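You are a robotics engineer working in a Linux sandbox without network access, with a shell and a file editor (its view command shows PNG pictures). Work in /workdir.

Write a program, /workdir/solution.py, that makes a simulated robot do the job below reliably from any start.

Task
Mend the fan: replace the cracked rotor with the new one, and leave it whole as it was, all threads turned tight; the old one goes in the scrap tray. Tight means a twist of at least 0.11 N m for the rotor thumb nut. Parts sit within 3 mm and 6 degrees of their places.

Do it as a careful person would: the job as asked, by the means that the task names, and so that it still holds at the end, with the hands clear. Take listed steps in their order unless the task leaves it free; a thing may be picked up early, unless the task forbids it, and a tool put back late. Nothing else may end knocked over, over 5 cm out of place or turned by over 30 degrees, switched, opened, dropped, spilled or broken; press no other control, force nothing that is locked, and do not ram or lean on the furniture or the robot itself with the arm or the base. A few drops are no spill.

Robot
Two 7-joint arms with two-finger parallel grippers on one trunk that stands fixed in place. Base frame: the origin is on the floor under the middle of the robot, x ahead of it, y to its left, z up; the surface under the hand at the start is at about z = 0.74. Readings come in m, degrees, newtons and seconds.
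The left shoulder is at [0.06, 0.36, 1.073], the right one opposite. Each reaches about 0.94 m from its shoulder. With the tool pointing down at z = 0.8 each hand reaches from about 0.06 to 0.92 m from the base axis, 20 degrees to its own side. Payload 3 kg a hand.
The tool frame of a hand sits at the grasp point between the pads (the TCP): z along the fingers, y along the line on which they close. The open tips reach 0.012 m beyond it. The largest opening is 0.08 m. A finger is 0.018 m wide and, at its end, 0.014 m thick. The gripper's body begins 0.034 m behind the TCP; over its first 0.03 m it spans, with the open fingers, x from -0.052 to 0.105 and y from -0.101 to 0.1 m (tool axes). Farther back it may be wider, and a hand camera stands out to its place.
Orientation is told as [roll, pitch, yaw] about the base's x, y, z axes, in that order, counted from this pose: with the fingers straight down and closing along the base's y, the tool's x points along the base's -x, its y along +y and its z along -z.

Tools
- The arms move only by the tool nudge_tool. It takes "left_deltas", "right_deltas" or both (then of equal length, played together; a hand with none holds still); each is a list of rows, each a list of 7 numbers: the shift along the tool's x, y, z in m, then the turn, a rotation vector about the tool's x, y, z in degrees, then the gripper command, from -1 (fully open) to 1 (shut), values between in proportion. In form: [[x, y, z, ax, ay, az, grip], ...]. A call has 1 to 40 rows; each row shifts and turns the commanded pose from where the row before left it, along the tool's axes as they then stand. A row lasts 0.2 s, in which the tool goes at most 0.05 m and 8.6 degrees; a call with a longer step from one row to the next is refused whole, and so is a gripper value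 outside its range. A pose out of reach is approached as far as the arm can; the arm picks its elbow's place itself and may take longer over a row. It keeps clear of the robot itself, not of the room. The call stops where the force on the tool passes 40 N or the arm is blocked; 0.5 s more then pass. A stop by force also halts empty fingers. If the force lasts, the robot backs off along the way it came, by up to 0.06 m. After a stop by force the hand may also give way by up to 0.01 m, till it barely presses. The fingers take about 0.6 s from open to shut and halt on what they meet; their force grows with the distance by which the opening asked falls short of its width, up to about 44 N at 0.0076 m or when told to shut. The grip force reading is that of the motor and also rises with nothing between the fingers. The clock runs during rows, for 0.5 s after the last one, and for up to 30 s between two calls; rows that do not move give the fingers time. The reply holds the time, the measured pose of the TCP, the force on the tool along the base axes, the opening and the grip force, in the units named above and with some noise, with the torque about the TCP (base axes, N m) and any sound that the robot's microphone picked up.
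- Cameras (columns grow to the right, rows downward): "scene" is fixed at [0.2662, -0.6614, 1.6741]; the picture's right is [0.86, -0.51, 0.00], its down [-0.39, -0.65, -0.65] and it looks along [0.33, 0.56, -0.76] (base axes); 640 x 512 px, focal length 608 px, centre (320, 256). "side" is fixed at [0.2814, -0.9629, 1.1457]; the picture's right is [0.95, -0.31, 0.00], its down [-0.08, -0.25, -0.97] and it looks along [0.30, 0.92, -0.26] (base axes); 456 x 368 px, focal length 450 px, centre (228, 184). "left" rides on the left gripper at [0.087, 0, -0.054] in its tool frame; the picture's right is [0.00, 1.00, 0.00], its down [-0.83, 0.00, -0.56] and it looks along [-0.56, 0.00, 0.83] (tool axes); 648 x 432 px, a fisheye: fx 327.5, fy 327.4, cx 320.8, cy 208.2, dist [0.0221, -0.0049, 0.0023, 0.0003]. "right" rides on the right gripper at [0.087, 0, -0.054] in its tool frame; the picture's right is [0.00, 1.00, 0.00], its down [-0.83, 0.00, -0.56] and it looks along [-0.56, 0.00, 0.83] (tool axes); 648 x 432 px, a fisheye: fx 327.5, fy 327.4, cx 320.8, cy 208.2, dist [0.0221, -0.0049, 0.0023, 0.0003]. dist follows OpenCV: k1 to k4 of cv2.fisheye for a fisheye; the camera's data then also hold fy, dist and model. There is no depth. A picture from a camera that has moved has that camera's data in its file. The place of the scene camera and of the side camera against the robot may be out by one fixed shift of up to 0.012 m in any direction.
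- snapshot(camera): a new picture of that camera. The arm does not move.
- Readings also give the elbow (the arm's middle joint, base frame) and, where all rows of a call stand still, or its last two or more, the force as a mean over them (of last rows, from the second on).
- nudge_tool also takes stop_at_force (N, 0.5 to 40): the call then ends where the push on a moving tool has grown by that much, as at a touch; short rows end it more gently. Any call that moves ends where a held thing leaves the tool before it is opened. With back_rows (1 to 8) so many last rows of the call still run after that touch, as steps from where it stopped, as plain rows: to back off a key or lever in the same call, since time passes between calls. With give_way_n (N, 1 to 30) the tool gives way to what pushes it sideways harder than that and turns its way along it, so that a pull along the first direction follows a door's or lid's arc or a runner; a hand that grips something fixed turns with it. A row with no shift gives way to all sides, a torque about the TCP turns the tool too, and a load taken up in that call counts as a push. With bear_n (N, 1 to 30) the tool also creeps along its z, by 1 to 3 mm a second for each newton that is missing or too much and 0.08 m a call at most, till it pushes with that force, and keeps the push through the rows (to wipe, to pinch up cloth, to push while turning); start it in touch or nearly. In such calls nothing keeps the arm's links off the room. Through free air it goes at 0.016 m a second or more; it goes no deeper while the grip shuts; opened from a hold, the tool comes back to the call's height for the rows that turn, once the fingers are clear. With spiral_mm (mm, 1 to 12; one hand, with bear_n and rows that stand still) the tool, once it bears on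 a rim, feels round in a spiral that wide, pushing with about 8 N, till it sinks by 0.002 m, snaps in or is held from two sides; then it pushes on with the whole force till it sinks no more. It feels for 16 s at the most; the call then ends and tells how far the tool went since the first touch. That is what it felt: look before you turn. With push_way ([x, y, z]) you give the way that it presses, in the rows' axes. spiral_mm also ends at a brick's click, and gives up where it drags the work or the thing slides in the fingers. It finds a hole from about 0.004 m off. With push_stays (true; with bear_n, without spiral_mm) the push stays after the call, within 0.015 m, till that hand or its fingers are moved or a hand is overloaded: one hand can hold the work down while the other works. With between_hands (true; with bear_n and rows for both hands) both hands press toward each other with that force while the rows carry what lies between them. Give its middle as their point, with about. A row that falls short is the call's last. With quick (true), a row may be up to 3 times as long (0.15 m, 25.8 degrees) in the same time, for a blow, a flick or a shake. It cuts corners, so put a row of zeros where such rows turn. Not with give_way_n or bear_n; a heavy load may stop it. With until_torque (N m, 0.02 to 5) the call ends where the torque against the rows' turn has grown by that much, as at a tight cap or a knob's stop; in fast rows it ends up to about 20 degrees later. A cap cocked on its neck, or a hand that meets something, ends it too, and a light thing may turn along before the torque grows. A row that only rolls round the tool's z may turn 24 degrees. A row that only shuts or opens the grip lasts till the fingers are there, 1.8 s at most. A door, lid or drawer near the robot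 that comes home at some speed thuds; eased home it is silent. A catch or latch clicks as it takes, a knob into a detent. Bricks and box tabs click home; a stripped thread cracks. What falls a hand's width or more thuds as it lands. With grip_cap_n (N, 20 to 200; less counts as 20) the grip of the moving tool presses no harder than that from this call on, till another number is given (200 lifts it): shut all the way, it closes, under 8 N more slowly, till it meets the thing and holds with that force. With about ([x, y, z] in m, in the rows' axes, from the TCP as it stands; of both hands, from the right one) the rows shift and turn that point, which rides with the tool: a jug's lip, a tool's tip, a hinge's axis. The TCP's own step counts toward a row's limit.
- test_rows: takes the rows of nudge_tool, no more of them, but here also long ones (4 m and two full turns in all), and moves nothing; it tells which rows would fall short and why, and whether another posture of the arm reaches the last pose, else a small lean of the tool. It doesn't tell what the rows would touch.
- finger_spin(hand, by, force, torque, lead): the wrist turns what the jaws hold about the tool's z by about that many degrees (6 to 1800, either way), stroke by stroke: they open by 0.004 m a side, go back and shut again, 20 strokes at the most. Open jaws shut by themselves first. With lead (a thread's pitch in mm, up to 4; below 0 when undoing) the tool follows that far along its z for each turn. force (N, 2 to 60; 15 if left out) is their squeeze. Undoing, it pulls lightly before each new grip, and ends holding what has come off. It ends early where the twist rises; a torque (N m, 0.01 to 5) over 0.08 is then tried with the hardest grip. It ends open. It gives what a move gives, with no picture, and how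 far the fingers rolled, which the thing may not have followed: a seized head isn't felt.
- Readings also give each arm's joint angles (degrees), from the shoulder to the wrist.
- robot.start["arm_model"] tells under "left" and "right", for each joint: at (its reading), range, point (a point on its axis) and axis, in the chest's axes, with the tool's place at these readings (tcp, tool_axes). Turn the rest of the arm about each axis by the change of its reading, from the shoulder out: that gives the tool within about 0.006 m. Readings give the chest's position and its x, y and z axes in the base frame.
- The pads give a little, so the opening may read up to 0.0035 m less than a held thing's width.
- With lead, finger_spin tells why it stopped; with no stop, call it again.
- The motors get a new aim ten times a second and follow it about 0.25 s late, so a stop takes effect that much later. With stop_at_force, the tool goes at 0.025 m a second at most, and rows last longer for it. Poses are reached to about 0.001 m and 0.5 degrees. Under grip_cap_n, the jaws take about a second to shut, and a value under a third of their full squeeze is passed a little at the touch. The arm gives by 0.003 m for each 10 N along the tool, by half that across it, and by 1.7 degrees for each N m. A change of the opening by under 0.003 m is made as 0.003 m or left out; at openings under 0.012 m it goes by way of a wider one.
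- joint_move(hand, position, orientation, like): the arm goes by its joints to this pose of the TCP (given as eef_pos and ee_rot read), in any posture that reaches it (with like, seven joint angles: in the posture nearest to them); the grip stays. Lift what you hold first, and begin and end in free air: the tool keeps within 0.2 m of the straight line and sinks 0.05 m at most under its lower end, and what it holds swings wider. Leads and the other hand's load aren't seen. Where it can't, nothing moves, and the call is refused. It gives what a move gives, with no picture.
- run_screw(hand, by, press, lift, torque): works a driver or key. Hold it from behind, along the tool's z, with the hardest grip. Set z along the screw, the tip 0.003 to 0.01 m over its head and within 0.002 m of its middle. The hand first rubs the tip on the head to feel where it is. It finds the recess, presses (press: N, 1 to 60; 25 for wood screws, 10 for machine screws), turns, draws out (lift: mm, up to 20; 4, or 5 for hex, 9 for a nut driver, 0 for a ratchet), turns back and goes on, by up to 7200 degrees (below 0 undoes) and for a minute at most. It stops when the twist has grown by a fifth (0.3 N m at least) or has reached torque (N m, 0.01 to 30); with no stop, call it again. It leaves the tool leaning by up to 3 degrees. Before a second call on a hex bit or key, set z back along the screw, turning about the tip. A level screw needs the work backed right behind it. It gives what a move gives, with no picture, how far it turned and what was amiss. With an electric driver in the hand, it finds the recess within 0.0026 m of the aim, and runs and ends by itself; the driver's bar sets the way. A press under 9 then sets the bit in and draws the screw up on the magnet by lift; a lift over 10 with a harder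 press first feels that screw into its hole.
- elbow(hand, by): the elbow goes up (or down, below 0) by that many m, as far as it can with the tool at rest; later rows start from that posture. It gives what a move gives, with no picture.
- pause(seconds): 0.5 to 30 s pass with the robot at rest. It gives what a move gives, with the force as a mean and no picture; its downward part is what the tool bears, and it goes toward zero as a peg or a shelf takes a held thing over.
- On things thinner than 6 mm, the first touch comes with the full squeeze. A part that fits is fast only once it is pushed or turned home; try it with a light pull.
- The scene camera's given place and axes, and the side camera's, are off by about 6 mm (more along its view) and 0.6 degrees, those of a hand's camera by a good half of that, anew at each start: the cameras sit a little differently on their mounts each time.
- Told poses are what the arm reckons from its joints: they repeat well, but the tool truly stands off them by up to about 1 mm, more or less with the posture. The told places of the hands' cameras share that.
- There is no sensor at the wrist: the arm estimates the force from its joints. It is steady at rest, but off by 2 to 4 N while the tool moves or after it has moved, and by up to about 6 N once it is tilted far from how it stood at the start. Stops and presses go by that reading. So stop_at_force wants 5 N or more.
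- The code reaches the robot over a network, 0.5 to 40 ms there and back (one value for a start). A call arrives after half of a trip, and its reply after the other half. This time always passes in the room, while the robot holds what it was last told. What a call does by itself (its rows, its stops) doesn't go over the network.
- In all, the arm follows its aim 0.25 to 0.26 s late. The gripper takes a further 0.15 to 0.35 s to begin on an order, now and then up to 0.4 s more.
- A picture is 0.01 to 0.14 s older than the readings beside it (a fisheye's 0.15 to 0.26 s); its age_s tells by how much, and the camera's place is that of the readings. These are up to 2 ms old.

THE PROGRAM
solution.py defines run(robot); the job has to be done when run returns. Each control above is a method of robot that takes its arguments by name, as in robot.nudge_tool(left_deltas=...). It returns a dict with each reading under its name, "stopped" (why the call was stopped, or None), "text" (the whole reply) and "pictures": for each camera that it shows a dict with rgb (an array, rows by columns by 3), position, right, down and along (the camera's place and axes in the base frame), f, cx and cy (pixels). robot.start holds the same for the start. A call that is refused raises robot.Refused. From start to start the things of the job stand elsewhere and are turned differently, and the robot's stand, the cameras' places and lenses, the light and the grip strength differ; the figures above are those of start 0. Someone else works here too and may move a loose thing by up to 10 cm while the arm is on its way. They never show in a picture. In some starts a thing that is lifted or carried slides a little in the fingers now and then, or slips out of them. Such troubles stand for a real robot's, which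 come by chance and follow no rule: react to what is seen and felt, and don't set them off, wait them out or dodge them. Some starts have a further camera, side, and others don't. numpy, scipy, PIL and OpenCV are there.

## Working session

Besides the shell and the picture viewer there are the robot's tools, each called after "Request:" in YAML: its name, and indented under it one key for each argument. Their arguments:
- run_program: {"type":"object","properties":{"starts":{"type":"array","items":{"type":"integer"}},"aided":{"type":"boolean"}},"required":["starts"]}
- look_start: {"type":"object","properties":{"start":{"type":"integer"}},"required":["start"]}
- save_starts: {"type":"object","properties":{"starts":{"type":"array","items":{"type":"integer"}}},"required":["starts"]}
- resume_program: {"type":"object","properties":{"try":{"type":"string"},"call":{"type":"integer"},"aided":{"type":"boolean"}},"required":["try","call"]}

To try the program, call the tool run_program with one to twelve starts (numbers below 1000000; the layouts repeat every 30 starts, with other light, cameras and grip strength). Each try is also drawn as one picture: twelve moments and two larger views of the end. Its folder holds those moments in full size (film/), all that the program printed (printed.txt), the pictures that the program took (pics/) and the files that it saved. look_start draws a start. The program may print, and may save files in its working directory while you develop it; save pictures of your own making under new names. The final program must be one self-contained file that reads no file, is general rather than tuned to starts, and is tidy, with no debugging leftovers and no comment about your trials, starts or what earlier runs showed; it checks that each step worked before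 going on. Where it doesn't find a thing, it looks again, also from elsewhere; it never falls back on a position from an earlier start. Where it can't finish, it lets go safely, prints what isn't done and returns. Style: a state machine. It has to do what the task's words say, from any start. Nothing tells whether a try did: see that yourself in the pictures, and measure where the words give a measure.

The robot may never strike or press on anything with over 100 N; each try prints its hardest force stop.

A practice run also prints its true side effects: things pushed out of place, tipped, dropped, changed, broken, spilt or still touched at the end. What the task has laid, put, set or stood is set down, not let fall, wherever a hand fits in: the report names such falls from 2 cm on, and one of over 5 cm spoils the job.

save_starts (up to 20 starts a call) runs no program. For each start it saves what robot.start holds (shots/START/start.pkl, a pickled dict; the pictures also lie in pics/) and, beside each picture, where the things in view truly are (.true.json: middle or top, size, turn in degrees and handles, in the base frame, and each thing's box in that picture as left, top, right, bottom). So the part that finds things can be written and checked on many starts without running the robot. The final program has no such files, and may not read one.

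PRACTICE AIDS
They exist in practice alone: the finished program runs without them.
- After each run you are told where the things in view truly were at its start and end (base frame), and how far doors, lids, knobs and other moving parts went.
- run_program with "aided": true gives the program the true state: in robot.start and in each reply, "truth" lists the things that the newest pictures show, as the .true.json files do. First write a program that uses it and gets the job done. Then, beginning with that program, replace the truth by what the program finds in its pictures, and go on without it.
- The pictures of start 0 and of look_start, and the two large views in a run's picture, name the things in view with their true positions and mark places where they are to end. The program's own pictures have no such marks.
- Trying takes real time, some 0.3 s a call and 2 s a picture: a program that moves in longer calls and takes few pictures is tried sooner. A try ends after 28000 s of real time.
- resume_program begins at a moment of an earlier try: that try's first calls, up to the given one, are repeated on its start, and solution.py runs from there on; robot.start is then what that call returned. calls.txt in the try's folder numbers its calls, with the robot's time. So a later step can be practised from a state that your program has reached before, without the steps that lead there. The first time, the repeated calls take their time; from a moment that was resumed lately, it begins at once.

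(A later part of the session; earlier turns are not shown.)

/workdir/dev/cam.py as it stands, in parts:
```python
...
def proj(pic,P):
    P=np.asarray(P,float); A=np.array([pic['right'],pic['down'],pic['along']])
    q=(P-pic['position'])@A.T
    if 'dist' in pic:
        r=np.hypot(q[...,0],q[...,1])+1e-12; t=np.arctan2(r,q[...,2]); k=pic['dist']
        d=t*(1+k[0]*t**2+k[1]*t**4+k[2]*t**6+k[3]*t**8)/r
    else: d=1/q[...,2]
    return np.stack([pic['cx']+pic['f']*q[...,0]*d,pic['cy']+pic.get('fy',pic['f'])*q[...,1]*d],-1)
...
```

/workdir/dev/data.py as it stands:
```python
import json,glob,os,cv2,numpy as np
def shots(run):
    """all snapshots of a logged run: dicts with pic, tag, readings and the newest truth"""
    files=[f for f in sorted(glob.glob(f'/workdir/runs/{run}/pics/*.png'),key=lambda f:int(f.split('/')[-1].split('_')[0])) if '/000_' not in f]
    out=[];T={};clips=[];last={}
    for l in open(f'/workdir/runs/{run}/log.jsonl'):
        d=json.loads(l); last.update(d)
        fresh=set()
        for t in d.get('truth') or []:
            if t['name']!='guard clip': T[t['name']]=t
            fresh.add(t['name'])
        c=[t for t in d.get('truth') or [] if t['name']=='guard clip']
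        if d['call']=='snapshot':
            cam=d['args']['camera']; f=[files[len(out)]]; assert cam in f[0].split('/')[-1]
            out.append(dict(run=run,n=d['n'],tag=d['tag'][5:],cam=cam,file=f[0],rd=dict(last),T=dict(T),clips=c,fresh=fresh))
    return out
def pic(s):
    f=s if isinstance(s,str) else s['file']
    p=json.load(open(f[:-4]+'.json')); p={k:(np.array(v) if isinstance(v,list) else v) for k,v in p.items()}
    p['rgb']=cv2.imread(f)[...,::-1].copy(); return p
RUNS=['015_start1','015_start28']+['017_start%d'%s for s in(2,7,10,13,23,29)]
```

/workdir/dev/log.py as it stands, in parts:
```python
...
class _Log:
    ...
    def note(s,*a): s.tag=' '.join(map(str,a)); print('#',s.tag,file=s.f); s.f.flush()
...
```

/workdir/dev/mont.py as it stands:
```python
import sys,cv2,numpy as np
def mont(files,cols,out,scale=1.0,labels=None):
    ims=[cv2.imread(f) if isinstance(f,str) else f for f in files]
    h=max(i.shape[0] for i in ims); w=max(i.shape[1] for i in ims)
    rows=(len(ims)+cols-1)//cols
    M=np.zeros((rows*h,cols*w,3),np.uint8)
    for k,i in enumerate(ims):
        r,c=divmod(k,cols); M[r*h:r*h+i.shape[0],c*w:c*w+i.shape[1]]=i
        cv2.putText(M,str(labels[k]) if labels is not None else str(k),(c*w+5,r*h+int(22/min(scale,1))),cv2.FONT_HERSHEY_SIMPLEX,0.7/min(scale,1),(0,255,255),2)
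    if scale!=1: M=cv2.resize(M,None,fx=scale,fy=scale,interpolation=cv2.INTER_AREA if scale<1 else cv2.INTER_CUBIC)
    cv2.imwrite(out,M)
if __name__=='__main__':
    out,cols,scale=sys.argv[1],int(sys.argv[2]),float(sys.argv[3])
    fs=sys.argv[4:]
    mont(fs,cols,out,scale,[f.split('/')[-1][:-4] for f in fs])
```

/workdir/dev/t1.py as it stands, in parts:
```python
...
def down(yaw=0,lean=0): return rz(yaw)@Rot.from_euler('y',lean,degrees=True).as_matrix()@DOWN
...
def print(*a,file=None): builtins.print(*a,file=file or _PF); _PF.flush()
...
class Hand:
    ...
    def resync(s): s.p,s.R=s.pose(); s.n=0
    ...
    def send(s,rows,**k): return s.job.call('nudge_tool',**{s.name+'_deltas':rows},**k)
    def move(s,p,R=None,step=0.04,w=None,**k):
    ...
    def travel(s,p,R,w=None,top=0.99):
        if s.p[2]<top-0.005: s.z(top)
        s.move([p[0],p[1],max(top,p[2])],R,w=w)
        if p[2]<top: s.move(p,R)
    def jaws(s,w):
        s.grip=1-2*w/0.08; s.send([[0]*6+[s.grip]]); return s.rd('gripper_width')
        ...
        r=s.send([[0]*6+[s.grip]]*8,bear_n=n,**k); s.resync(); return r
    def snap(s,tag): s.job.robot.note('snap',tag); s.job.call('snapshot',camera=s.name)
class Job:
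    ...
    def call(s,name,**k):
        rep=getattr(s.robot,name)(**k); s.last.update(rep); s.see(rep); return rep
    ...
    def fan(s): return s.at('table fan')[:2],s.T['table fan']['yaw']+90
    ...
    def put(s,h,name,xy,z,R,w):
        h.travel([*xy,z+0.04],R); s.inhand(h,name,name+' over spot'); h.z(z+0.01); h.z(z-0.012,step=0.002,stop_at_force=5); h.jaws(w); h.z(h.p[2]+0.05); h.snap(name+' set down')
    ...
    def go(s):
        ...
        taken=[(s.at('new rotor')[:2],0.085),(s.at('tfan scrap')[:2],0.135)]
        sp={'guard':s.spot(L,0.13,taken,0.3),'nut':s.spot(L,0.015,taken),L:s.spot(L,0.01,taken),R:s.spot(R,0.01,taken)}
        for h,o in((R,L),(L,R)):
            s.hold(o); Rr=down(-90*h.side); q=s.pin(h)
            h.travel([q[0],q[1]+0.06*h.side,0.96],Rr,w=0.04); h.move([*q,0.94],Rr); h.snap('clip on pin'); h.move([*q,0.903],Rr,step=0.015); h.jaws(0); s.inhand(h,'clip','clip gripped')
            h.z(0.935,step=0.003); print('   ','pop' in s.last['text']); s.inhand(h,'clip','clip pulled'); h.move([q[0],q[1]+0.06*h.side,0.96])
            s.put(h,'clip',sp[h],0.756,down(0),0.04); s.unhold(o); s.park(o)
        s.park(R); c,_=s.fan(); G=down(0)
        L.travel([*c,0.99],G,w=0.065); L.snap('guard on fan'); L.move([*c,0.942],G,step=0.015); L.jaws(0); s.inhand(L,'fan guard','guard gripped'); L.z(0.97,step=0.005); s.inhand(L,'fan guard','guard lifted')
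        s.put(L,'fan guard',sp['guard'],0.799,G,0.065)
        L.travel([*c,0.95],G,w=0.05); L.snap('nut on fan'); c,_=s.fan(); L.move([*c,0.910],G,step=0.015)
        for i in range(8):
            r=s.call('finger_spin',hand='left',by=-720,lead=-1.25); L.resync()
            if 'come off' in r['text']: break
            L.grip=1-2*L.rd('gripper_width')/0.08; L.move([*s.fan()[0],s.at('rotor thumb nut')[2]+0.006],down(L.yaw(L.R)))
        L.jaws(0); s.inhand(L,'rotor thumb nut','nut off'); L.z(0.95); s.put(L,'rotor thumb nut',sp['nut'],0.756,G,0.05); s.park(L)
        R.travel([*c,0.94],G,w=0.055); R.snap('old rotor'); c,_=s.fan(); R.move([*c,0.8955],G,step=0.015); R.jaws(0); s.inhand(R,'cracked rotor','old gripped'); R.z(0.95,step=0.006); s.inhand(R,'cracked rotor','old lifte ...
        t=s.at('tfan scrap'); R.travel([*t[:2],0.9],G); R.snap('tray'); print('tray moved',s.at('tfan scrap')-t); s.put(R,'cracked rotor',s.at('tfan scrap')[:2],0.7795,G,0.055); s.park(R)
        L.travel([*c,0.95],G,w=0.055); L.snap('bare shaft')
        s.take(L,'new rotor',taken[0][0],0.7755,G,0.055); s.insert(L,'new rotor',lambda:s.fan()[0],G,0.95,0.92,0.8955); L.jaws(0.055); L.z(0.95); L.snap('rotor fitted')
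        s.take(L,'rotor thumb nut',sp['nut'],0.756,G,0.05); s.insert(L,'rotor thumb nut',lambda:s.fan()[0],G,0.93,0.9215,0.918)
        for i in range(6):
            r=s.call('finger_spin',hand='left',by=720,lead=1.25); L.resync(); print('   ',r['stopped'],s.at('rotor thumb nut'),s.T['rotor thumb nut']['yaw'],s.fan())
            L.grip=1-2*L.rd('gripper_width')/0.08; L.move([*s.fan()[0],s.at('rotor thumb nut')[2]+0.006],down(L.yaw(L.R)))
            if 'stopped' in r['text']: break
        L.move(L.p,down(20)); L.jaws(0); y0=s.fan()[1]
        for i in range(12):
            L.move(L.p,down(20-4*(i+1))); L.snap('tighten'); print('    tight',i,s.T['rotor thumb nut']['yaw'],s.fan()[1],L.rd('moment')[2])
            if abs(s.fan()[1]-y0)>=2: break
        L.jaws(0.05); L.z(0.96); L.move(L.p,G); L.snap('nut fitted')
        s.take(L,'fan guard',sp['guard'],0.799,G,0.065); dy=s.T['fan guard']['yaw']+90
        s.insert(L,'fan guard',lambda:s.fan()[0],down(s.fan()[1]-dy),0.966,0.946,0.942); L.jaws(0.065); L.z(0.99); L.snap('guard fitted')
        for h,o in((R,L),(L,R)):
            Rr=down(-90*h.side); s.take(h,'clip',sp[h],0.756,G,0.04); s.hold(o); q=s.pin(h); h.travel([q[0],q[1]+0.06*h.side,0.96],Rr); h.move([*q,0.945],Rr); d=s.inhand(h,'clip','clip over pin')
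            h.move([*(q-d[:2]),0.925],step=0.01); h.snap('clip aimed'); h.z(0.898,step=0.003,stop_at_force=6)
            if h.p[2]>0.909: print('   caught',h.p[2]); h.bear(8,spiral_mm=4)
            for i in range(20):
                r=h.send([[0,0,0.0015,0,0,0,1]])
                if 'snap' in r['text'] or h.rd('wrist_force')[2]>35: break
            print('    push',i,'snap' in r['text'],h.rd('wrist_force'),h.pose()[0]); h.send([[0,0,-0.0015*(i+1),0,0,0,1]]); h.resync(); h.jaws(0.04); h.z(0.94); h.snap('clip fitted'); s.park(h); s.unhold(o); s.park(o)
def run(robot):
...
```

View /tmp/a.png

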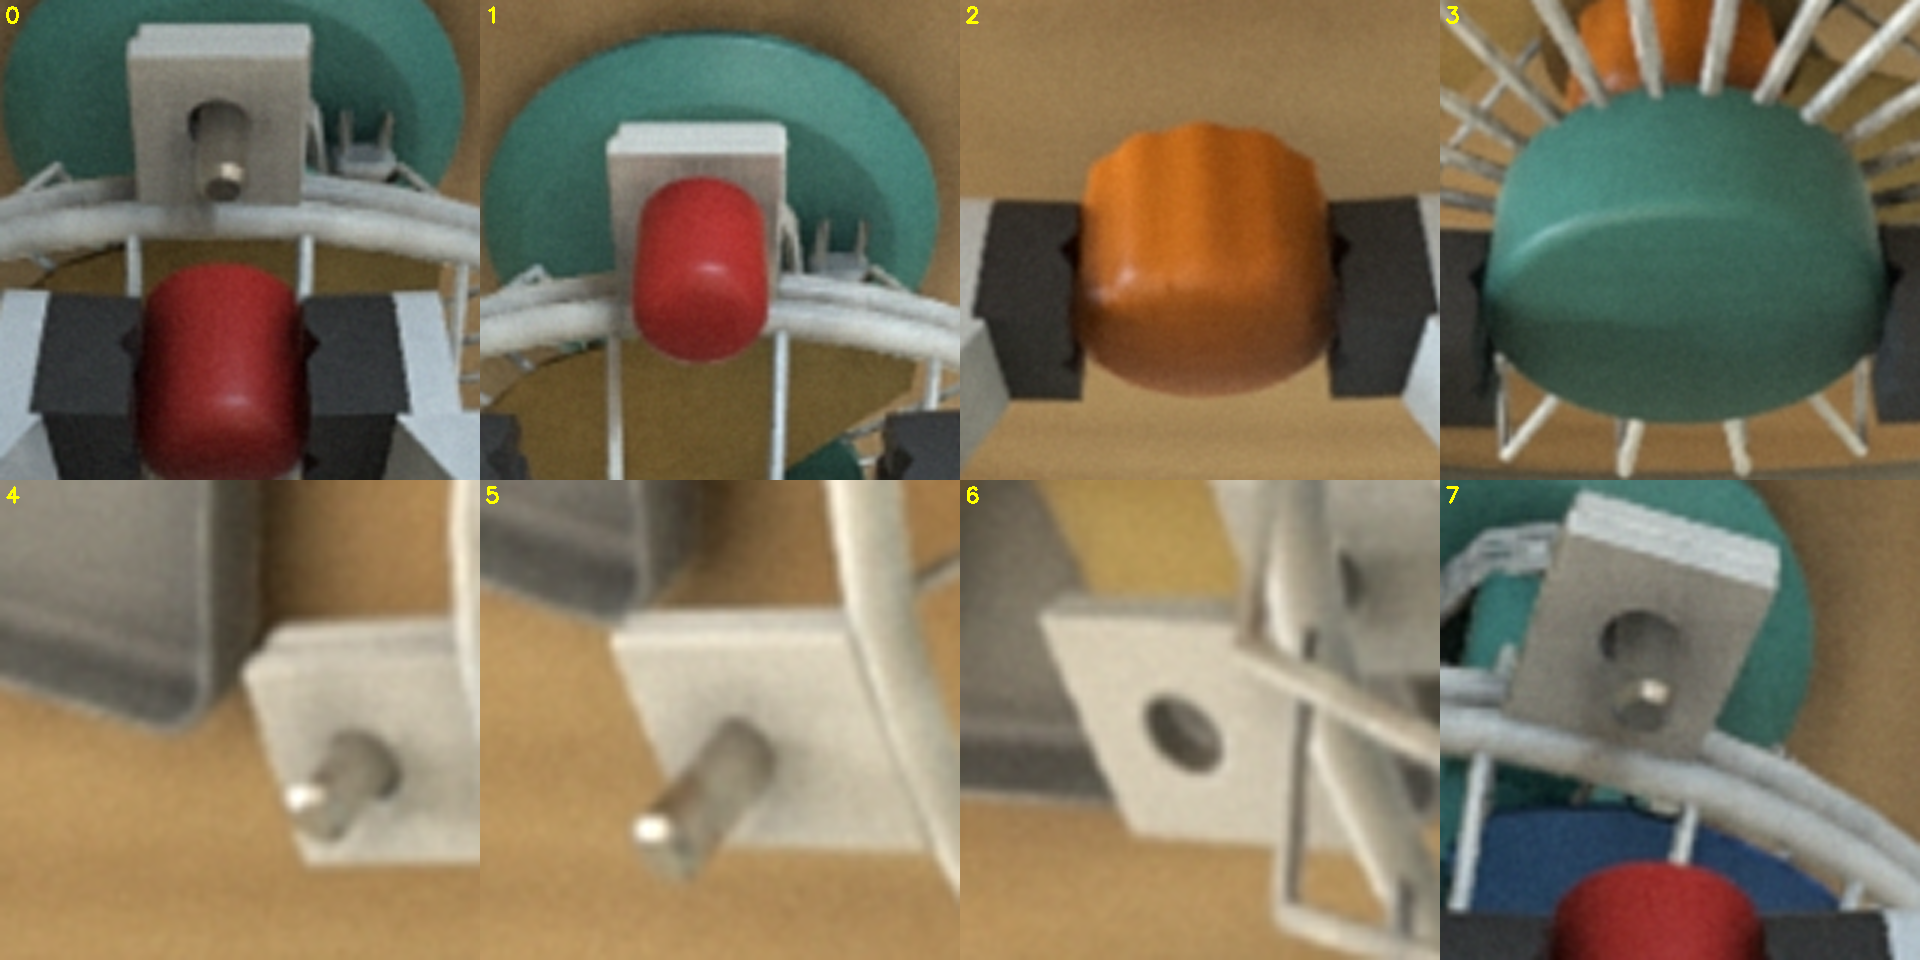

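```bash
mkdir -p /workdir/src && cd /workdir/src && cat > p1_see.py <<'E'
# ---------------------------------------------------------------- geometry

def turn(degrees, axis="z"):
    return Rotation.from_euler(axis, degrees, degrees=True).as_matrix()


def wrap(degrees, period=360.0):
    return (degrees + period / 2) % period - period / 2


def unit(v):
    return v / np.maximum(np.linalg.norm(v, axis=-1, keepdims=True), 1e-12)


def gap(a, b):
    """Distance between two places, seen from above."""
    return math.hypot(a[0] - b[0], a[1] - b[1])


def circle(radius, z=0.0, count=48):
    a = np.linspace(0, 2 * np.pi, count, endpoint=False)
    return np.column_stack([radius * np.cos(a), radius * np.sin(a), np.full(count, z)])


class Pose:
    """Place and axes of a thing or a tool."""

    def __init__(self, p, R=None):
        self.p = np.array(p, float)
        self.R = np.eye(3) if R is None else R

    def __mul__(self, other):
        return Pose(self.p + self.R @ other.p, self.R @ other.R)

    def inverse(self):
        return Pose(-self.R.T @ self.p, self.R.T)

    def place(self, points):
        return self.p + np.asarray(points) @ self.R.T

    def stepped(self, step):
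        """This pose after a shift and a turn (m, radians) along its own axes."""
        return self * Pose(step[:3], Rotation.from_rotvec(step[3:]).as_matrix())

    @property
    def yaw(self):
        return math.degrees(math.atan2(-self.R[0, 1], self.R[1, 1]))

    @property
    def tilt(self):
        return math.degrees(math.acos(np.clip(self.R[2, 2], -1, 1)))


def upright(xy, z, yaw=0.0):
    return Pose([xy[0], xy[1], z], turn(yaw))


# ---------------------------------------------------------------- shapes
# A shape is a list of pieces. A piece has a colour and gives its outline as seen from an eye:
# closed loops of points, each with +1 if the piece lies inside the loop and -1 if outside.

def spread(corners, count):
    loop = np.vstack([corners, corners[:1]])
    run = np.r_[0, np.cumsum(np.linalg.norm(np.diff(loop, axis=0), axis=1))]
    at = (np.arange(count) + 0.5) * run[-1] / count
    return np.column_stack([np.interp(at, run, axis) for axis in loop.T])


class Solid:
    """A convex piece, given by points on its skin."""

    def __init__(self, colour, points, count=60):
        self.colour, self.points, self.count = colour, np.array(points, float), count

    def outline(self, eye):
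        rays = self.points - eye
        axes = np.linalg.svd(rays.mean(0)[None])[2]
        flat = rays @ axes[1:].T / np.abs(rays @ axes[0])[:, None]
        hull = cv2.convexHull(flat.astype(np.float32), returnPoints=False)[:, 0]
        return [(spread(self.points[hull], self.count), 1)]


class Sheet:
    """A thin piece, given by the corners of its rim."""

    def __init__(self, colour, corners, count=60):
        self.colour, self.points = colour, spread(np.array(corners, float), count)

    def outline(self, eye):
        return [(self.points, 1)]


class Hoop:
    """A level ring of round wire."""

    def __init__(self, colour, radius, z, wire, count=110):
        self.colour, self.points, self.wire = colour, circle(radius, z, count), wire

    def outline(self, eye):
        along = np.roll(self.points, -1, 0) - np.roll(self.points, 1, 0)
        side = unit(np.cross(along, self.points - eye))
        side *= self.wire * np.sign(np.sum(side[:, :2] * self.points[:, :2]))
        return [(self.points + side, 1), (self.points - side, -1)]


def drum(colour, radius, low, high, round_top=0.0, round_foot=0.0, y=0.0, count=60):
    """An upright cylinder with rounded edges."""
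    rings = []
    for a in np.linspace(0, np.pi / 2, 5):
        rings.append(circle(radius - round_top * (1 - np.cos(a)), high - round_top * (1 - np.sin(a))))
        rings.append(circle(radius - round_foot * (1 - np.cos(a)), low + round_foot * (1 - np.sin(a))))
    return Solid(colour, np.vstack(rings) + [0, y, 0], count)


def tab(side, low, high):
    return Solid("pale", [[x, side * y, z] for x in (-TAB_HALF, TAB_HALF) for y in (TAB_ROOT, TAB_END)
                          for z in (low, high)], 70)


# ---------------------------------------------------------------- pictures

# Colours as ranges of log(red / green), log(blue / green) and log(green), counted from the table top's.
COLOURS = {
    "red": ((0.40, 9), (-0.15, 9), (-9, 9)),
    "orange": ((0.15, 0.62), (-9, -0.22), (-9, 9)),
    "green": ((-9, -0.42), (-9, 0.52), (-9, 9)),
    "blue": ((-9, -0.36), (0.50, 9), (-9, 9)),
    "pale": ((-0.42, -0.08), (0.16, 0.50), (-0.55, 9)),
    "grey": ((-0.42, -0.08), (0.16, 0.50), (-1.1, 9)),
    "tan": ((-0.15, 0.15), (-0.40, -0.08), (-9, 9)),
    "wood": ((-0.08, 0.08), (-0.08, 0.10), (-0.9, 9)),
}


def sample(image, uv):
    flat = uv.reshape(len(uv), -1, 2).astype(np.float32)
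    values = cv2.remap(image, flat[..., 0], flat[..., 1], cv2.INTER_LINEAR)
    return values.reshape(uv.shape[:-1] + image.shape[2:])


class Camera:
    """What has been learnt of one camera: how it sits on its mount and how it shows the table top."""

    def __init__(self):
        self.mount = Pose([0, 0, 0])
        self.wood = None


class View:
    """One picture with its lens and place."""

    def __init__(self, picture, camera):
        self.camera = camera
        self.told = Pose(picture["position"], Rotation.from_matrix(
            np.array([picture["right"], picture["down"], picture["along"]]).T).as_matrix())
        self.focal = np.array([picture["f"], picture.get("fy", picture["f"])])
        self.centre = np.array([picture["cx"], picture["cy"]])
        self.dist = picture.get("dist")
        self.rgb = cv2.GaussianBlur(np.asarray(picture["rgb"], np.float32), (0, 0), 0.7)
        self.size = np.array(self.rgb.shape[1::-1])
        red, green, blue = np.moveaxis(np.log(self.rgb + 6), -1, 0)
        self.tint = np.dstack([red - green, blue - green, green])
        self.masks = {}
        if camera.wood is None:
            camera.wood = self.table_tint()

    @property
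    def pose(self):
        return self.told * self.camera.mount

    def stretch(self, angle):
        return 1 + sum(k * angle ** (2 * i + 2) for i, k in enumerate(self.dist))

    def project(self, points):
        pose = self.pose
        q = (np.asarray(points) - pose.p) @ pose.R
        if self.dist is None:
            scale = 1 / np.maximum(q[..., 2], 1e-6)
        else:
            off = np.hypot(q[..., 0], q[..., 1]) + 1e-12
            angle = np.arctan2(off, q[..., 2])
            scale = angle * self.stretch(angle) / off
        return self.centre + self.focal * q[..., :2] * scale[..., None]

    def on_level(self, uv, z):
        """Where the ray through a pixel meets the level z."""
        xy = (np.asarray(uv) - self.centre) / self.focal
        if self.dist is None:
            ray = np.r_[xy, 1]
        else:
            angle = off = np.linalg.norm(xy) + 1e-12
            for _ in range(8):
                angle = off / self.stretch(angle)
            ray = np.r_[xy / off * math.sin(angle), math.cos(angle)]
        pose = self.pose
        ray = pose.R @ ray
        return pose.p + ray * (z - pose.p[2]) / min(ray[2], -0.05)

    def shows(self, uv, margin=2):
        return np.all((uv >= margin) & (uv < self.size - 1 - margin), axis=-1)

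    def table_tint(self):
        """The commonest tint of the working surface in front of the robot."""
        x, y = np.mgrid[0.35:0.9:0.01, -0.6:0.6:0.01]
        uv = self.project(np.dstack([x, y, np.full_like(x, TABLE)])).reshape(-1, 2)
        tints = sample(self.tint, uv[self.shows(uv)])
        warmth = tints[:, 0] - tints[:, 1]
        tints = tints[warmth > np.percentile(warmth, 85) - 0.2]
        tint = np.median(tints, 0)
        return np.median(tints[np.linalg.norm(tints[:, :2] - tint[:2], axis=1) < 0.1], 0)

    def mask(self, colour):
        """How well each pixel fits a colour, from 0 to 1."""
        if colour not in self.masks:
            low, high = np.array(COLOURS[colour], np.float32).T
            tint = self.tint - self.camera.wood.astype(np.float32)
            inside = np.minimum(tint - low, high - tint).min(-1)
            self.masks[colour] = np.clip(0.5 + inside / 0.08, 0, 1)
        return self.masks[colour]

    def share(self, colour, points):
        """How well the picture fits a colour at these places; nan where it doesn't show them."""
        uv = self.project(points)
        return np.where(self.shows(uv), sample(self.mask(colour), uv), np.nan)

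    def edges(self, colour, uv, outward, reach):
        """How far out from each pixel, along its normal, the colour ends; nan where it doesn't."""
        t = np.arange(-reach - 2, reach + 2.01, 0.5)
        lines = uv[:, None] + t[:, None] * outward[:, None]
        fits, rgb = sample(self.mask(colour), lines), sample(self.rgb, lines)
        drop = fits[:, :-8] - fits[:, 8:]
        steep = np.linalg.norm(rgb[:, 2:] - rgb[:, :-2], axis=-1) / (np.linalg.norm(rgb[:, 1:-1], axis=-1) + 40)
        before, here, after = steep[:, 2:-4], steep[:, 3:-3], steep[:, 4:-2]
        t = t[4:-4]
        good = (drop > 0.4) & (here > 0.015) & (here >= before) & (here >= after) & self.shows(lines[:, 4:-4], 4)
        score = np.where(good, drop * np.sqrt(here) * (1 - 0.5 * (t / reach) ** 2), 0)
        best = np.arange(len(uv)), score.argmax(1)
        peak = 0.25 * (before - after)[best] / np.minimum((before - 2 * here + after)[best], -1e-9)
        return np.where(score[best] > 0, t[best[1]] + peak, np.nan)

    def compare(self, shape, pose, reach):
        """Outline points of a shape, the pixels gained per metre that each moves, and how far off the edges lie."""
        eye = pose.inverse().place(self.pose.p)
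        found = []
        for piece in shape:
            for loop, sign in piece.outline(eye):
                points = pose.place(loop)
                uv = self.project(points)
                along = np.roll(uv, -1, 0) - np.roll(uv, 1, 0)
                outward = unit(np.column_stack([along[:, 1], -along[:, 0]]))
                outward *= sign * np.sign(np.sum((uv - uv.mean(0)) * outward))
                gain = np.column_stack([np.sum((self.project(points + 1e-5 * axis) - uv) * outward, 1)
                                        for axis in np.eye(3)]) / 1e-5
                found.append((points, gain, self.edges(piece.colour, uv, outward, reach)))
        return [np.concatenate(column) for column in zip(*found)]


def fit(shape, guess, views, shift, swing=(0, 0, 0), reach=12, tune=None):
    """Moves a shape till its outline lies on the edges in the views.

    shift (m) and swing (degrees) tell how far off the guess may be, along and about its own axes.
    With tune, that camera's place on its mount is fitted too.
    Gives the pose and the share of the outline that lies on an edge.
    """
    mount = [MOUNT_SHIFT] * 3 + [math.radians(MOUNT_SWING)] * 3 if tune else [0] * 6
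    sigma = np.r_[shift, np.radians(swing), mount]
    state = np.zeros(12)
    pose, support = guess, 0.0
    for span in (reach, reach, max(reach // 2, 3), max(reach // 3, 3), 3, 2, 2):
        slopes, offs = [], []
        for view in views:
            points, gain, off = view.compare(shape, pose, span)
            lens = view.pose
            slopes.append(np.hstack([gain @ pose.R, np.cross(points - pose.p, gain) @ pose.R,
                                     -gain @ lens.R, -np.cross(points - lens.p, gain) @ lens.R]))
            offs.append(off)
        slope, off = np.vstack(slopes) * sigma, np.concatenate(offs)
        seen = np.isfinite(off)
        slope, off = slope[seen], off[seen]
        step = np.zeros(12)
        for scale in (span / 2, span / 3, span / 5, span / 5):
            weight = EDGE_WEIGHT / (1 + ((off - slope @ step) / scale) ** 2) ** 2
            step = np.linalg.solve((slope.T * weight) @ slope + np.eye(12), (slope.T * weight) @ off - state)
        support = np.sum(np.abs(off - slope @ step) < 1.0) / len(seen)
        state += step
        pose = pose.stepped((step * sigma)[:6])
        if tune:
            tune.mount = tune.mount.stepped((step * sigma)[6:])
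    return pose, support
E
cat > ../dev/h.py <<'E'
import math,cv2,numpy as np
from scipy.spatial.transform import Rotation
from data import *
from mont import mont
np.set_printoptions(precision=2,suppress=True,linewidth=170)
TABLE=0.74; TAB_HALF=0.012; TAB_ROOT=0.103; TAB_END=0.13; MOUNT_SHIFT=0.004; MOUNT_SWING=0.4; EDGE_WEIGHT=0.5
exec(open('/workdir/src/p1_see.py').read())
def draw(view,shape,pose,half=None,s=3,reach=3,at=None):
    im=cv2.resize(np.clip(view.rgb[...,::-1]*1.2,0,255).astype(np.uint8),None,fx=s,fy=s,interpolation=cv2.INTER_CUBIC)
    P,g,off=view.compare(shape,pose,reach); uv=view.project(P)
    for q,o in zip(uv,off): cv2.circle(im,tuple(np.round((q+.5)*s-.5).astype(int).tolist()),1 if s<3 else 2,(0,255,0) if abs(o)<1 else (0,255,255) if np.isfinite(o) else (0,0,255),-1)
    if half:
        c=((uv.min(0)+uv.max(0))/2 if at is None else view.project(at))*s; h=half*s; im=cv2.copyMakeBorder(im,h,h,h,h,0); c=np.clip(c,0,view.size*s).astype(int); im=im[c[1]:c[1]+2*h,c[0]:c[0]+2*h]
    return im
def views(run):
    S=shots(run); cams={'left':Camera(),'right':Camera()}
    for s in S: s['view']=View(pic(s),cams[s['cam']])
    return S,cams
def tpose(s,name,z=None):
    t=s['T'][name]; c=np.array(t['centre'],float)
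    if name.endswith('rotor'): a=math.radians(t['yaw']); c[:2]-=0.0065*np.array([math.cos(a),math.sin(a)])
    return upright(c,c[2] if z is None else z,t['yaw']+90)
def mvec(p): return np.r_[p.p*1000,Rotation.from_matrix(p.R).as_rotvec(degrees=True)]
E
cd ../dev && cat > g1.py <<'E'
from h import *
CLOSED=[drum('green',0.022,0.925,0.941,0.002,0.0,count=80)]+[drum('red',0.009,0.887,0.907,0.002,0.001,y=s*0.118) for s in(1,-1)]
ims=[]
for r in RUNS:
    S,cams=views(r)
    for h in('left','right'):
        C=[s for s in S if s['tag']=='calib' and s['cam']==h]; V=[s['view'] for s in C]
        t=upright(C[0]['T']['fan guard']['centre'],0)
        p,sup=fit(CLOSED,t,V,(0.01,0.01,0),(0,0,5),reach=16,tune=cams[h])
        each=[fit(CLOSED,p,[v],(0.01,0.01,0),(0,0,5),reach=4) for v in V]
        print(r,h[0],mvec(t.inverse()*p)[[0,1,5]],'%.2f'%sup,mvec(cams[h].mount),'each',np.array([mvec(p.inverse()*q)[:2] for q,_ in each]).ravel().round(1))
        if r==RUNS[2] and h=='left': ims=[draw(v,CLOSED,p,50,4,at=p.place([0,y,z])) for v in V[:4] for y,z in((0,0.935),(-0.118,0.897))]
mont(ims,4,'/tmp/a.png')
E
time python3 g1.py
```

```text
015_start1 l [ 0.85 -0.   -0.48] 0.45 [ 2.9  -0.19 -1.19  0.18  0.07 -0.02] each [ 1.1 -0.9 -0.  -0.1  0.2  0.6 -0.8 -0.1  0.1 -0.1]
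015_start1 r [-0.1  -0.48 -0.07] 0.62 [ 0.18 -0.95  0.59 -0.05  0.43  0.28] each [ 0.9 -0.3 -0.  -0.   0.1  0.  -0.1  0.2 -0.1 -0. ]
015_start28 l [-0.17  0.79  0.16] 0.52 [ 2.73  0.07  1.88 -0.58  0.18  0.07] each [-0.6 -0.4 -0.  -0.   0.3  0.5  0.1 -0.2  0.   0.1]
015_start28 r [-1.44  1.71 -0.1 ] 0.47 [-0.63 -0.45  2.53  0.24  0.47  0.34] each [ 0.5 -0.2 -0.1  0.  -0.7 -0.2  0.2  0.4 -0.5  1.1]
017_start2 l [-0.63 -0.5   0.05] 0.56 [-1.1  -1.47 -6.05  0.17  0.28  0.21] each [ 0.5 -0.3 -0.6 -0.1  0.  -0.   0.2  0.  -0.4  0.2]
017_start2 r [-1.54  0.25 -0.08] 0.65 [ 1.91  0.97 -4.42 -0.08  0.08  0.01] each [-0.1 -0.2 -0.  -0.2 -0.   0.3 -0.2  0.2  0.  -0. ]
017_start7 l [ 0.44 -0.24  0.04] 0.59 [ 0.24  1.64  3.67 -0.37  0.16  0.1 ] each [ 0.1  0.3  0.2  0.2 -0.4 -0.  -0.1 -0.3  0.5  0.2]
017_start7 r [1.21 0.95 0.07] 0.50 [ 0.5   3.48 -5.86 -0.1  -0.17 -0.12] each [ 0.6  0.6 -0.4 -0.5 -0.2 -0.1  0.2 -0.3  0.1  0.1]
017_start10 l [ 0.24 -0.11 -0.44] 0.50 [-1.02 -0.02 -0.88 -0.14  0.08  0.06] each [ 0.1  0.6  0.1 -0.6  0.1 -0.  -0.2  0.2 -0.2 -0.4]
017_start10 r [0.73 0.12 0.4 ] 0.42 [-3.56  1.31 -3.33 -0.21 -0.52 -0.28] each [ 0.2  1.6 -0.9 -1.2  0.1 -0.1 -0.6 -0.1 -0.  -0.1]
017_start13 l [-0.4   0.22 -0.61] 0.52 [ 0.38  0.57  9.27 -0.37  0.1   0.06] each [ 1.  -0.1  0.3 -0.1 -0.2  0.2 -0.4  0.6 -0.1 -0.4]
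017_start13 r [-0.6   1.18  0.17] 0.54 [-0.19  2.83 -2.56  0.21 -0.11 -0.06] each [ 0.2  0.2 -0.4 -0.5  0.4 -0.1 -0.5 -0.  -0.  -0. ]
017_start23 l [-0.12 -0.59 -0.21] 0.47 [-0.16  0.1   1.69 -0.01  0.42  0.29] each [ 0.1 -1.4 -0.1 -0.2  0.1  0.3  0.3 -0.1 -0.3 -0. ]
017_start23 r [-0.16 -1.04  0.18] 0.61 [ 1.2   4.05 -4.81 -0.51 -0.17 -0.14] each [ 0.1  0.1 -0.1  0.   0.2 -0.1 -0.1  0.1 -0.  -0.1]
017_start29 l [ 0.09 -0.9  -0.06] 0.39 [-1.44 -0.59 -2.66  0.16  0.27  0.2 ] each [ 1.  -1.7 -0.4 -0.  -0.7  0.2  0.7  0.9 -1.  -1.1]
017_start29 r [-1.2   0.23 -0.45] 0.36 [ 3.43 -0.77 -1.2  -0.14 -0.01 -0.07] each [ 2.8  1.7 -1.1  0.4  0.2 -1.1  0.5 -0.1  0.1  0.5]
real	0m19.005s
user	0m14.911s
sys	0m2.439s
```

View /tmp/a.png

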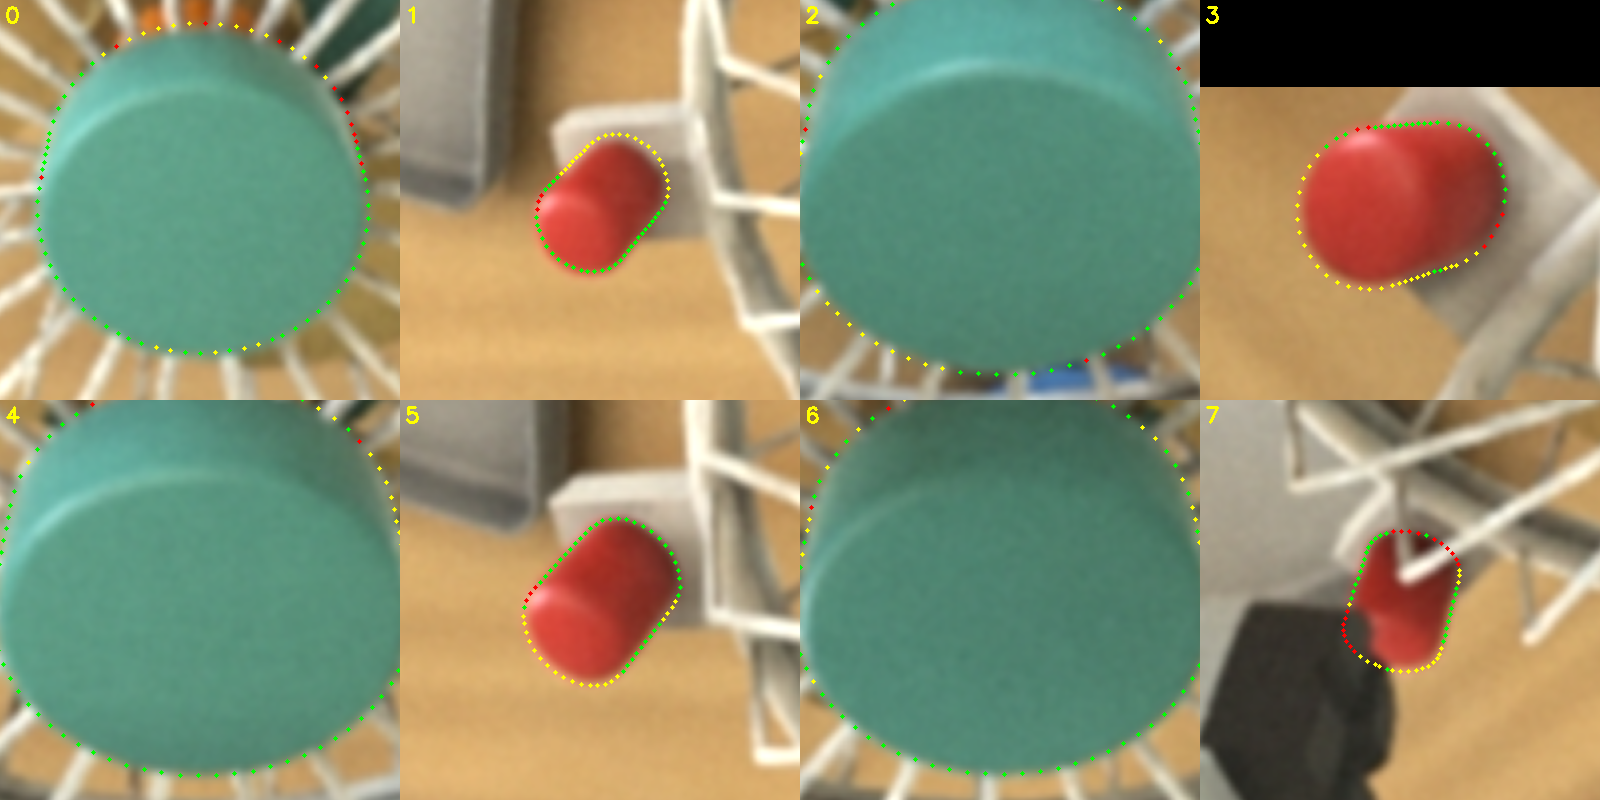

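```bash
cd /workdir && python3 - <<'E'
s=open('dev/t1.py').read()
s=s.replace("def snap(s,tag): s.job.robot.note('snap',tag); s.job.call('snapshot',camera=s.name)",
"""def snap(s,tag): s.send([[0]*6+[s.grip]]*3); s.job.robot.note('snap',tag); s.job.call('snapshot',camera=s.name)
    def orbit(s,tag,xy,z,yaws=(0,50,-50,-110)):
        R0=s.R; p0=s.p.copy()
        for y in yaws: s.move([*xy[:2],z],down(y*s.side)); s.snap('orbit '+tag)
        s.move([*xy[:2],z],R0); s.move(p0,R0)""")
s=s.replace("L.snap('guard on fan');","L.snap('guard on fan'); L.orbit('unclipped',c,0.99);")
s=s.replace("s.put(L,'fan guard',sp['guard'],0.799,G,0.065)","s.put(L,'fan guard',sp['guard'],0.799,G,0.065); L.orbit('guard',sp['guard'],0.87,(0,50,-50))")
s=s.replace("L.snap('nut on fan');","L.snap('nut on fan'); L.orbit('nut on',c,0.96);")
s=s.replace("L.snap('bare shaft')","L.snap('bare shaft'); L.orbit('bare',c,0.96); L.travel([*taken[0][0],0.9],G); L.z(0.83); L.orbit('rotor',s.at('new rotor'),0.83,(0,30,60,-30,-60,-90))")
s=s.replace("R.snap('tray');","R.snap('tray'); R.orbit('tray',t,0.95,(0,40,-40));")
s=s.replace("s.call('finger_spin',hand='left',by=720,lead=1.25);","s.call('finger_spin',hand='left',by=720,lead=1.25,torque=0.16);")
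s=s.replace("L.move([*s.fan()[0],s.at('rotor thumb nut')[2]+0.006],down(L.yaw(L.R)))\n            if 'stopped'","L.move([*s.fan()[0],s.at('rotor thumb nut')[2]+0.006],down(0)); L.snap('spun')\n            if 'stopped'")
s=s.replace("            for i in range(20):\n                r=h.send([[0,0,0.0015,0,0,0,1]])","            r=s.last; i=-1\n            for i in range(0 if 'snap' in r['text'] else 20):\n                r=h.send([[0,0,0.0015,0,0,0,1]])")
s=s.replace("h.send([[0,0,-0.0015*(i+1),0,0,0,1]]); h.resync(); h.jaws(0.04);","h.jaws(0.04); h.resync();")
open('dev/t2.py','w').write(s)
E
cat dev/t2.py dev/log.py > solution.py; grep -c orbit solution.py; python3 -c "import ast;ast.parse(open('/workdir/solution.py').read())"
```

```text
7
```

Request:
run_program:
  starts: [9,17,4]
  aided: true

```text
start 9: the program ran to its end; ended at 86 s after 67 calls; force stops 0; side effects: tfan guard is still touched; picture: runs/018_start9/film.png
truly, at the start (base frame, m): new rotor middle [0.468, 0.464, 0.757], turned -137.0 degrees; fan guard middle [0.46, 0.1, 0.912], turned -90.0 degrees; rotor thumb nut middle [0.46, 0.1, 0.904], turned -90.0 degrees; guard clip middle [0.46, 0.218, 0.897], turned -90.0 degrees; guard clip middle [0.46, -0.018, 0.897], turned -90.0 degrees; cracked rotor middle [0.46, 0.094, 0.877], turned -90.0 degrees; tfan scrap top [0.39, -0.176, 0.744], turned -86.0 degrees; leaflet middle [0.74, -0.21, 0.873], turned -95.0 degrees; table fan middle [0.46, 0.1, 0.823], turned -90.0 degrees; scrap tray middle [0.39, -0.176, 0.751], turned -86.0 degrees
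truly, at the end (base frame, m): new rotor middle [0.468, 0.464, 0.757], turned -137.0 degrees; fan guard middle [0.461, 0.1, 0.912], turned -90.0 degrees; rotor thumb nut middle [0.46, 0.1, 0.904], turned -90.0 degrees; guard clip middle [0.46, 0.218, 0.897], turned -90.0 degrees; guard clip middle [0.461, -0.409, 0.749], turned 104.0 degrees; cracked rotor middle [0.46, 0.093, 0.877], turned -90.0 degrees; tfan scrap top [0.39, -0.176, 0.744], turned -86.0 degrees; table fan middle [0.46, 0.1, 0.823], turned -90.0 degrees; scrap tray middle [0.39, -0.176, 0.751], turned -86.0 degrees; leaflet middle [0.74, -0.21, 0.873], turned -95.0 degrees

start 17: the program ran to its end; ended at 931 s after 493 calls; force stops 0; side effects: none; picture: runs/018_start17/film.png
truly, at the start (base frame, m): new rotor middle [0.498, 0.309, 0.757], turned 79.0 degrees; fan guard middle [0.46, 0.0, 0.912], turned -90.0 degrees; rotor thumb nut middle [0.46, 0.0, 0.904], turned -90.0 degrees; guard clip middle [0.46, 0.118, 0.897], turned -90.0 degrees; guard clip middle [0.46, -0.118, 0.897], turned -90.0 degrees; cracked rotor middle [0.46, -0.006, 0.877], turned -90.0 degrees; tfan scrap top [0.444, -0.275, 0.744], turned -84.0 degrees; leaflet middle [0.747, -0.39, 0.873], turned -83.0 degrees; table fan middle [0.46, 0.0, 0.823], turned -90.0 degrees; scrap tray middle [0.444, -0.275, 0.751], turned -84.0 degrees
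truly, at the end (base frame, m): new rotor middle [0.463, 0.007, 0.877], turned 75.0 degrees; fan guard middle [0.461, 0.0, 0.912], turned -93.0 degrees; rotor thumb nut middle [0.461, 0.001, 0.904], turned -109.0 degrees; guard clip middle [0.468, 0.118, 0.897], turned -89.0 degrees; guard clip middle [0.455, -0.117, 0.897], turned -90.0 degrees; cracked rotor middle [0.443, -0.282, 0.761], turned -90.0 degrees; tfan scrap top [0.444, -0.275, 0.744], turned -84.0 degrees; scrap tray middle [0.444, -0.275, 0.751], turned -84.0 degrees; leaflet middle [0.747, -0.39, 0.873], turned -83.0 degrees

start 4: the program ran to its end; ended at 83 s after 67 calls; force stops 0; side effects: tfan guard is still touched; picture: runs/018_start4/film.png
truly, at the start (base frame, m): new rotor middle [0.484, 0.344, 0.757], turned 115.0 degrees; fan guard middle [0.46, 0.05, 0.912], turned -90.0 degrees; rotor thumb nut middle [0.46, 0.05, 0.904], turned -90.0 degrees; guard clip middle [0.46, 0.168, 0.897], turned -90.0 degrees; guard clip middle [0.46, -0.068, 0.897], turned -90.0 degrees; cracked rotor middle [0.46, 0.044, 0.877], turned -90.0 degrees; tfan scrap top [0.52, -0.287, 0.744], turned -89.0 degrees; table fan middle [0.46, 0.05, 0.823], turned -90.0 degrees; leaflet middle [0.769, -0.251, 0.873], turned -99.0 degrees
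truly, at the end (base frame, m): new rotor middle [0.484, 0.344, 0.757], turned 115.0 degrees; fan guard middle [0.461, 0.049, 0.912], turned -90.0 degrees; rotor thumb nut middle [0.46, 0.05, 0.904], turned -90.0 degrees; guard clip middle [0.461, 0.168, 0.897], turned -90.0 degrees; guard clip middle [0.325, 0.14, 0.749], turned -179.0 degrees; cracked rotor middle [0.46, 0.043, 0.877], turned -90.0 degrees; tfan scrap top [0.52, -0.287, 0.744], turned -89.0 degrees; table fan middle [0.46, 0.05, 0.823], turned -90.0 degrees; scrap tray middle [0.52, -0.287, 0.751], turned -89.0 degrees; leaflet middle [0.769, -0.251, 0.873], turned -99.0 degrees
```

```bash
cd /workdir; for s in 9 4; do cat runs/018_start$s/prints.txt; awk '/# snap clip gripped/{f=1} f' runs/018_start$s/log.txt | cut -c1-170; done; cat runs/018_start17/prints.txt | grep -v -E "gripped|aimed" | cut -c1-140 | tail -32
```

```text
  73.5 clip gripped       in hand [-0.5 -0.1  6.4] tilt 0 yaw 0 w 0.017
    True
  77.4 clip pulled        in hand [-0.2  0.2  5.9] tilt 0 yaw 0 w 0.017
  85.5 clip over spot     in hand [-11.   -9.1  46.9] tilt 90 yaw 0 w 0.0
LOST [ 0.461 -0.409  0.749] 90
# snap clip gripped
57 snaps camer=right
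58 nudge right=(11, [-0.0, -0.0, -0.032, 0.0, 0.0, 0.0], 1.0)
    t 76.3 r [0.4602, -0.0183, 0.9348] [-0.2, 0.0, 90.2] F [0.3, -0.3, -1.4] Mz -0.05 w 0.017 44.0
    ! heard: pop
59 nudge right=(3, [0.0, 0.0, 0.0, 0.0, 0.0, 0.0], 1.0)
    t 77.4 r [0.4602, -0.0182, 0.9349] [-0.2, 0.0, 90.2] F [0.5, -0.2, -1.4] Mz -0.04 w 0.017 44.1
# snap clip pulled
60 snaps camer=right
61 nudge right=(2, [0.0599, 0.0001, -0.0251, 0.0, 0.0, 0.0], 1.0)
    t 79.1 r [0.4604, -0.0775, 0.96] [-0.2, 0.0, 90.2] F [-0.4, -0.7, -1.2] Mz -0.17 w 0.017 43.9
62 nudge right=(1, [-0.0, -0.0001, -0.03, 0.0, 0.0, 0.0], 1.0)
    t 79.8 r [0.4606, -0.0767, 0.9898] [-0.2, 0.0, 90.2] F [0.1, -2.1, -0.5] Mz 0.05 w 0.017 43.4
63 nudge right=(12, [0.2246, -0.1843, 0.0001, -0.1365, 0.1076, 90.1366], 1.0)
    t 82.9 r [0.4488, -0.4004, 0.9888] [0.0, 0.1, -0.2] F [1.2, -1.7, -0.2] Mz -0.01 w 0.0 34.0
    ! heard: thud
    ! stopped in row 12 (right hand): the held thing left the tool; the commanded pose is now the measured one
64 nudge right=(5, [-0.0014, 0.0004, 0.1928, 0.0002, -0.1, -0.2], 1.0)
    t 84.4 r [0.4503, -0.3995, 0.796] [-0.1, 0.2, -0.1] F [-0.1, -0.8, -0.2] Mz 0.06 w 0.0 33.7
65 nudge right=(3, [0.0, 0.0, 0.0, 0.0, 0.0, 0.0], 1.0)
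    t 85.5 r [0.4501, -0.3998, 0.7959] [-0.1, 0.1, -0.1] F [-0.2, -1.0, -0.4] Mz 0.05 w 0.0 34.5
# snap clip over spot
66 snaps camer=right
67 snaps camer=scene
  70.7 clip gripped       in hand [-0.5  0.1  5.6] tilt 0 yaw 0 w 0.0173
    True
  74.6 clip pulled        in hand [ 0.  -0.   5.2] tilt 0 yaw 0 w 0.0173
  83.4 clip over spot     in hand [-35.3 310.4  48.6] tilt 90 yaw 0 w 0.0
LOST [0.325 0.14  0.749] 90
# snap clip gripped
57 snaps camer=right
58 nudge right=(11, [0.0, 0.0, -0.0319, 0.0, 0.0, 0.0], 1.0)
    t 73.5 r [0.4604, -0.068, 0.9351] [0.1, 0.0, 90.1] F [0.6, 1.1, 1.0] Mz 0.09 w 0.0173 36.4
    ! heard: pop
59 nudge right=(3, [0.0, 0.0, 0.0, 0.0, 0.0, 0.0], 1.0)
    t 74.6 r [0.46, -0.068, 0.9352] [0.1, 0.0, 90.1] F [1.1, 0.9, 0.5] Mz 0.09 w 0.0173 35.7
# snap clip pulled
60 snaps camer=right
61 nudge right=(2, [0.0601, 0.0001, -0.025, 0.0, 0.0, 0.0], 1.0)
    t 76.2 r [0.4605, -0.1275, 0.9595] [0.1, 0.0, 90.1] F [-0.6, 1.2, 2.2] Mz -0.11 w 0.0173 36.1
62 nudge right=(1, [0.0, 0.0, -0.0301, 0.0, 0.0, 0.0], 1.0)
    t 77.0 r [0.4602, -0.1279, 0.9898] [0.1, 0.0, 90.1] F [0.3, -0.5, 0.9] Mz -0.02 w 0.0173 35.9
63 nudge right=(12, [0.1295, 0.0903, 0.0, 0.0682, -0.0537, 90.0683], 1.0)
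    t 79.8 r [0.2923, -0.1692, 0.9889] [0.0, -0.1, 1.0] F [0.3, 0.8, 2.1] Mz 0.07 w 0.0 28.4
    ! heard: thud
    ! stopped in row 12 (right hand): the held thing left the tool; the commanded pose is now the measured one
64 nudge right=(5, [0.0025, -0.0008, 0.1929, 0.0009, 0.1, 1.0], 1.0)
    t 82.2 r [0.289, -0.1702, 0.797] [0.1, -0.1, -0.1] F [0.3, 1.4, 3.1] Mz 0.09 w 0.0 27.6
65 nudge right=(3, [0.0, 0.0, 0.0, 0.0, 0.0, 0.0], 1.0)
    t 83.4 r [0.2891, -0.1704, 0.797] [0.1, -0.1, -0.1] F [0.2, 1.2, 3.3] Mz 0.09 w 0.0 28.0
# snap clip over spot
66 snaps camer=right
67 snaps camer=scene
 193.1 guard lifted       in hand [-0.9  0.7 29.6] tilt 0 yaw -90 w 0.0424
 198.4 fan guard over spot in hand [-1.3  0.5 28.6] tilt 0 yaw -90 w 0.0424
 446.0 nut off            in hand [0.3 0.2 6.8] tilt 0 yaw -90 w 0.0272
 454.1 rotor thumb nut over spot in hand [ 0.9 -0.6  6.5] tilt 0 yaw -90 w 0.0272
 476.9 old lifted         in hand [ 0.  -0.5 18.7] tilt 0 yaw -90 w 0.0372
tray moved [0. 0. 0.]
 498.3 cracked rotor over spot in hand [ 0.7 -0.8 18. ] tilt 0 yaw -90 w 0.0372
 569.6 new rotor lifted   in hand [-0.9 -0.4 18.4] tilt 0 yaw 79 w 0.0364
 575.1 new rotor over fan in hand [-0.5  0.5 17.6] tilt 0 yaw 79 w 0.0364
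   in at 0.8948
 600.8 rotor thumb nut lifted in hand [-0.5 -0.4  6.8] tilt 0 yaw -90 w 0.0272
 608.5 rotor thumb nut over fan in hand [-0.8  0.6  6. ] tilt 0 yaw -106 w 0.0264
   in at 0.9182
    None [0.461 0.    0.909] -107.0 (array([0.461, 0.   ]), 0.0)
    None [0.461 0.    0.907] -106.0 (array([0.461, 0.   ]), 0.0)
    the twist at the wrist rose to the torque asked for [0.461 0.    0.904] -100.0 (array([0.461, 0.   ]), 0.0)
    tight 0 -103.0 0.0 0.2
    tight 1 -106.0 0.0 0.39
    tight 2 -106.0 0.0 0.26
    tight 3 -106.0 0.0 -0.11
    tight 4 -106.0 0.0 0.32
    tight 5 -109.0 -3.0 0.11
 802.9 fan guard lifted   in hand [-0.5  0.7 29.6] tilt 0 yaw -89 w 0.0424
 808.2 fan guard over fan in hand [-0.1  0.7 29.9] tilt 0 yaw -89 w 0.0424
   in at 0.9419
 829.2 clip lifted        in hand [-0.6 -0.6  6.2] tilt 0 yaw 0 w 0.0172
 848.8 clip over pin      in hand [-0.4 -0.   6.7] tilt 0 yaw 0 w 0.0172
    push 3 True [-2.6, -7.2, 18.2] [ 0.4545 -0.1177  0.9037]
MOVED clip [-0.003  0.003]
 886.1 clip lifted        in hand [-1.   0.1  5.4] tilt 0 yaw 0 w 0.0172
 907.5 clip over pin      in hand [-0.8 -0.3  6.9] tilt 0 yaw 0 w 0.0172
    push 5 True [-5.7, 6.2, 24.2] [0.4678 0.1189 0.903 ]
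```

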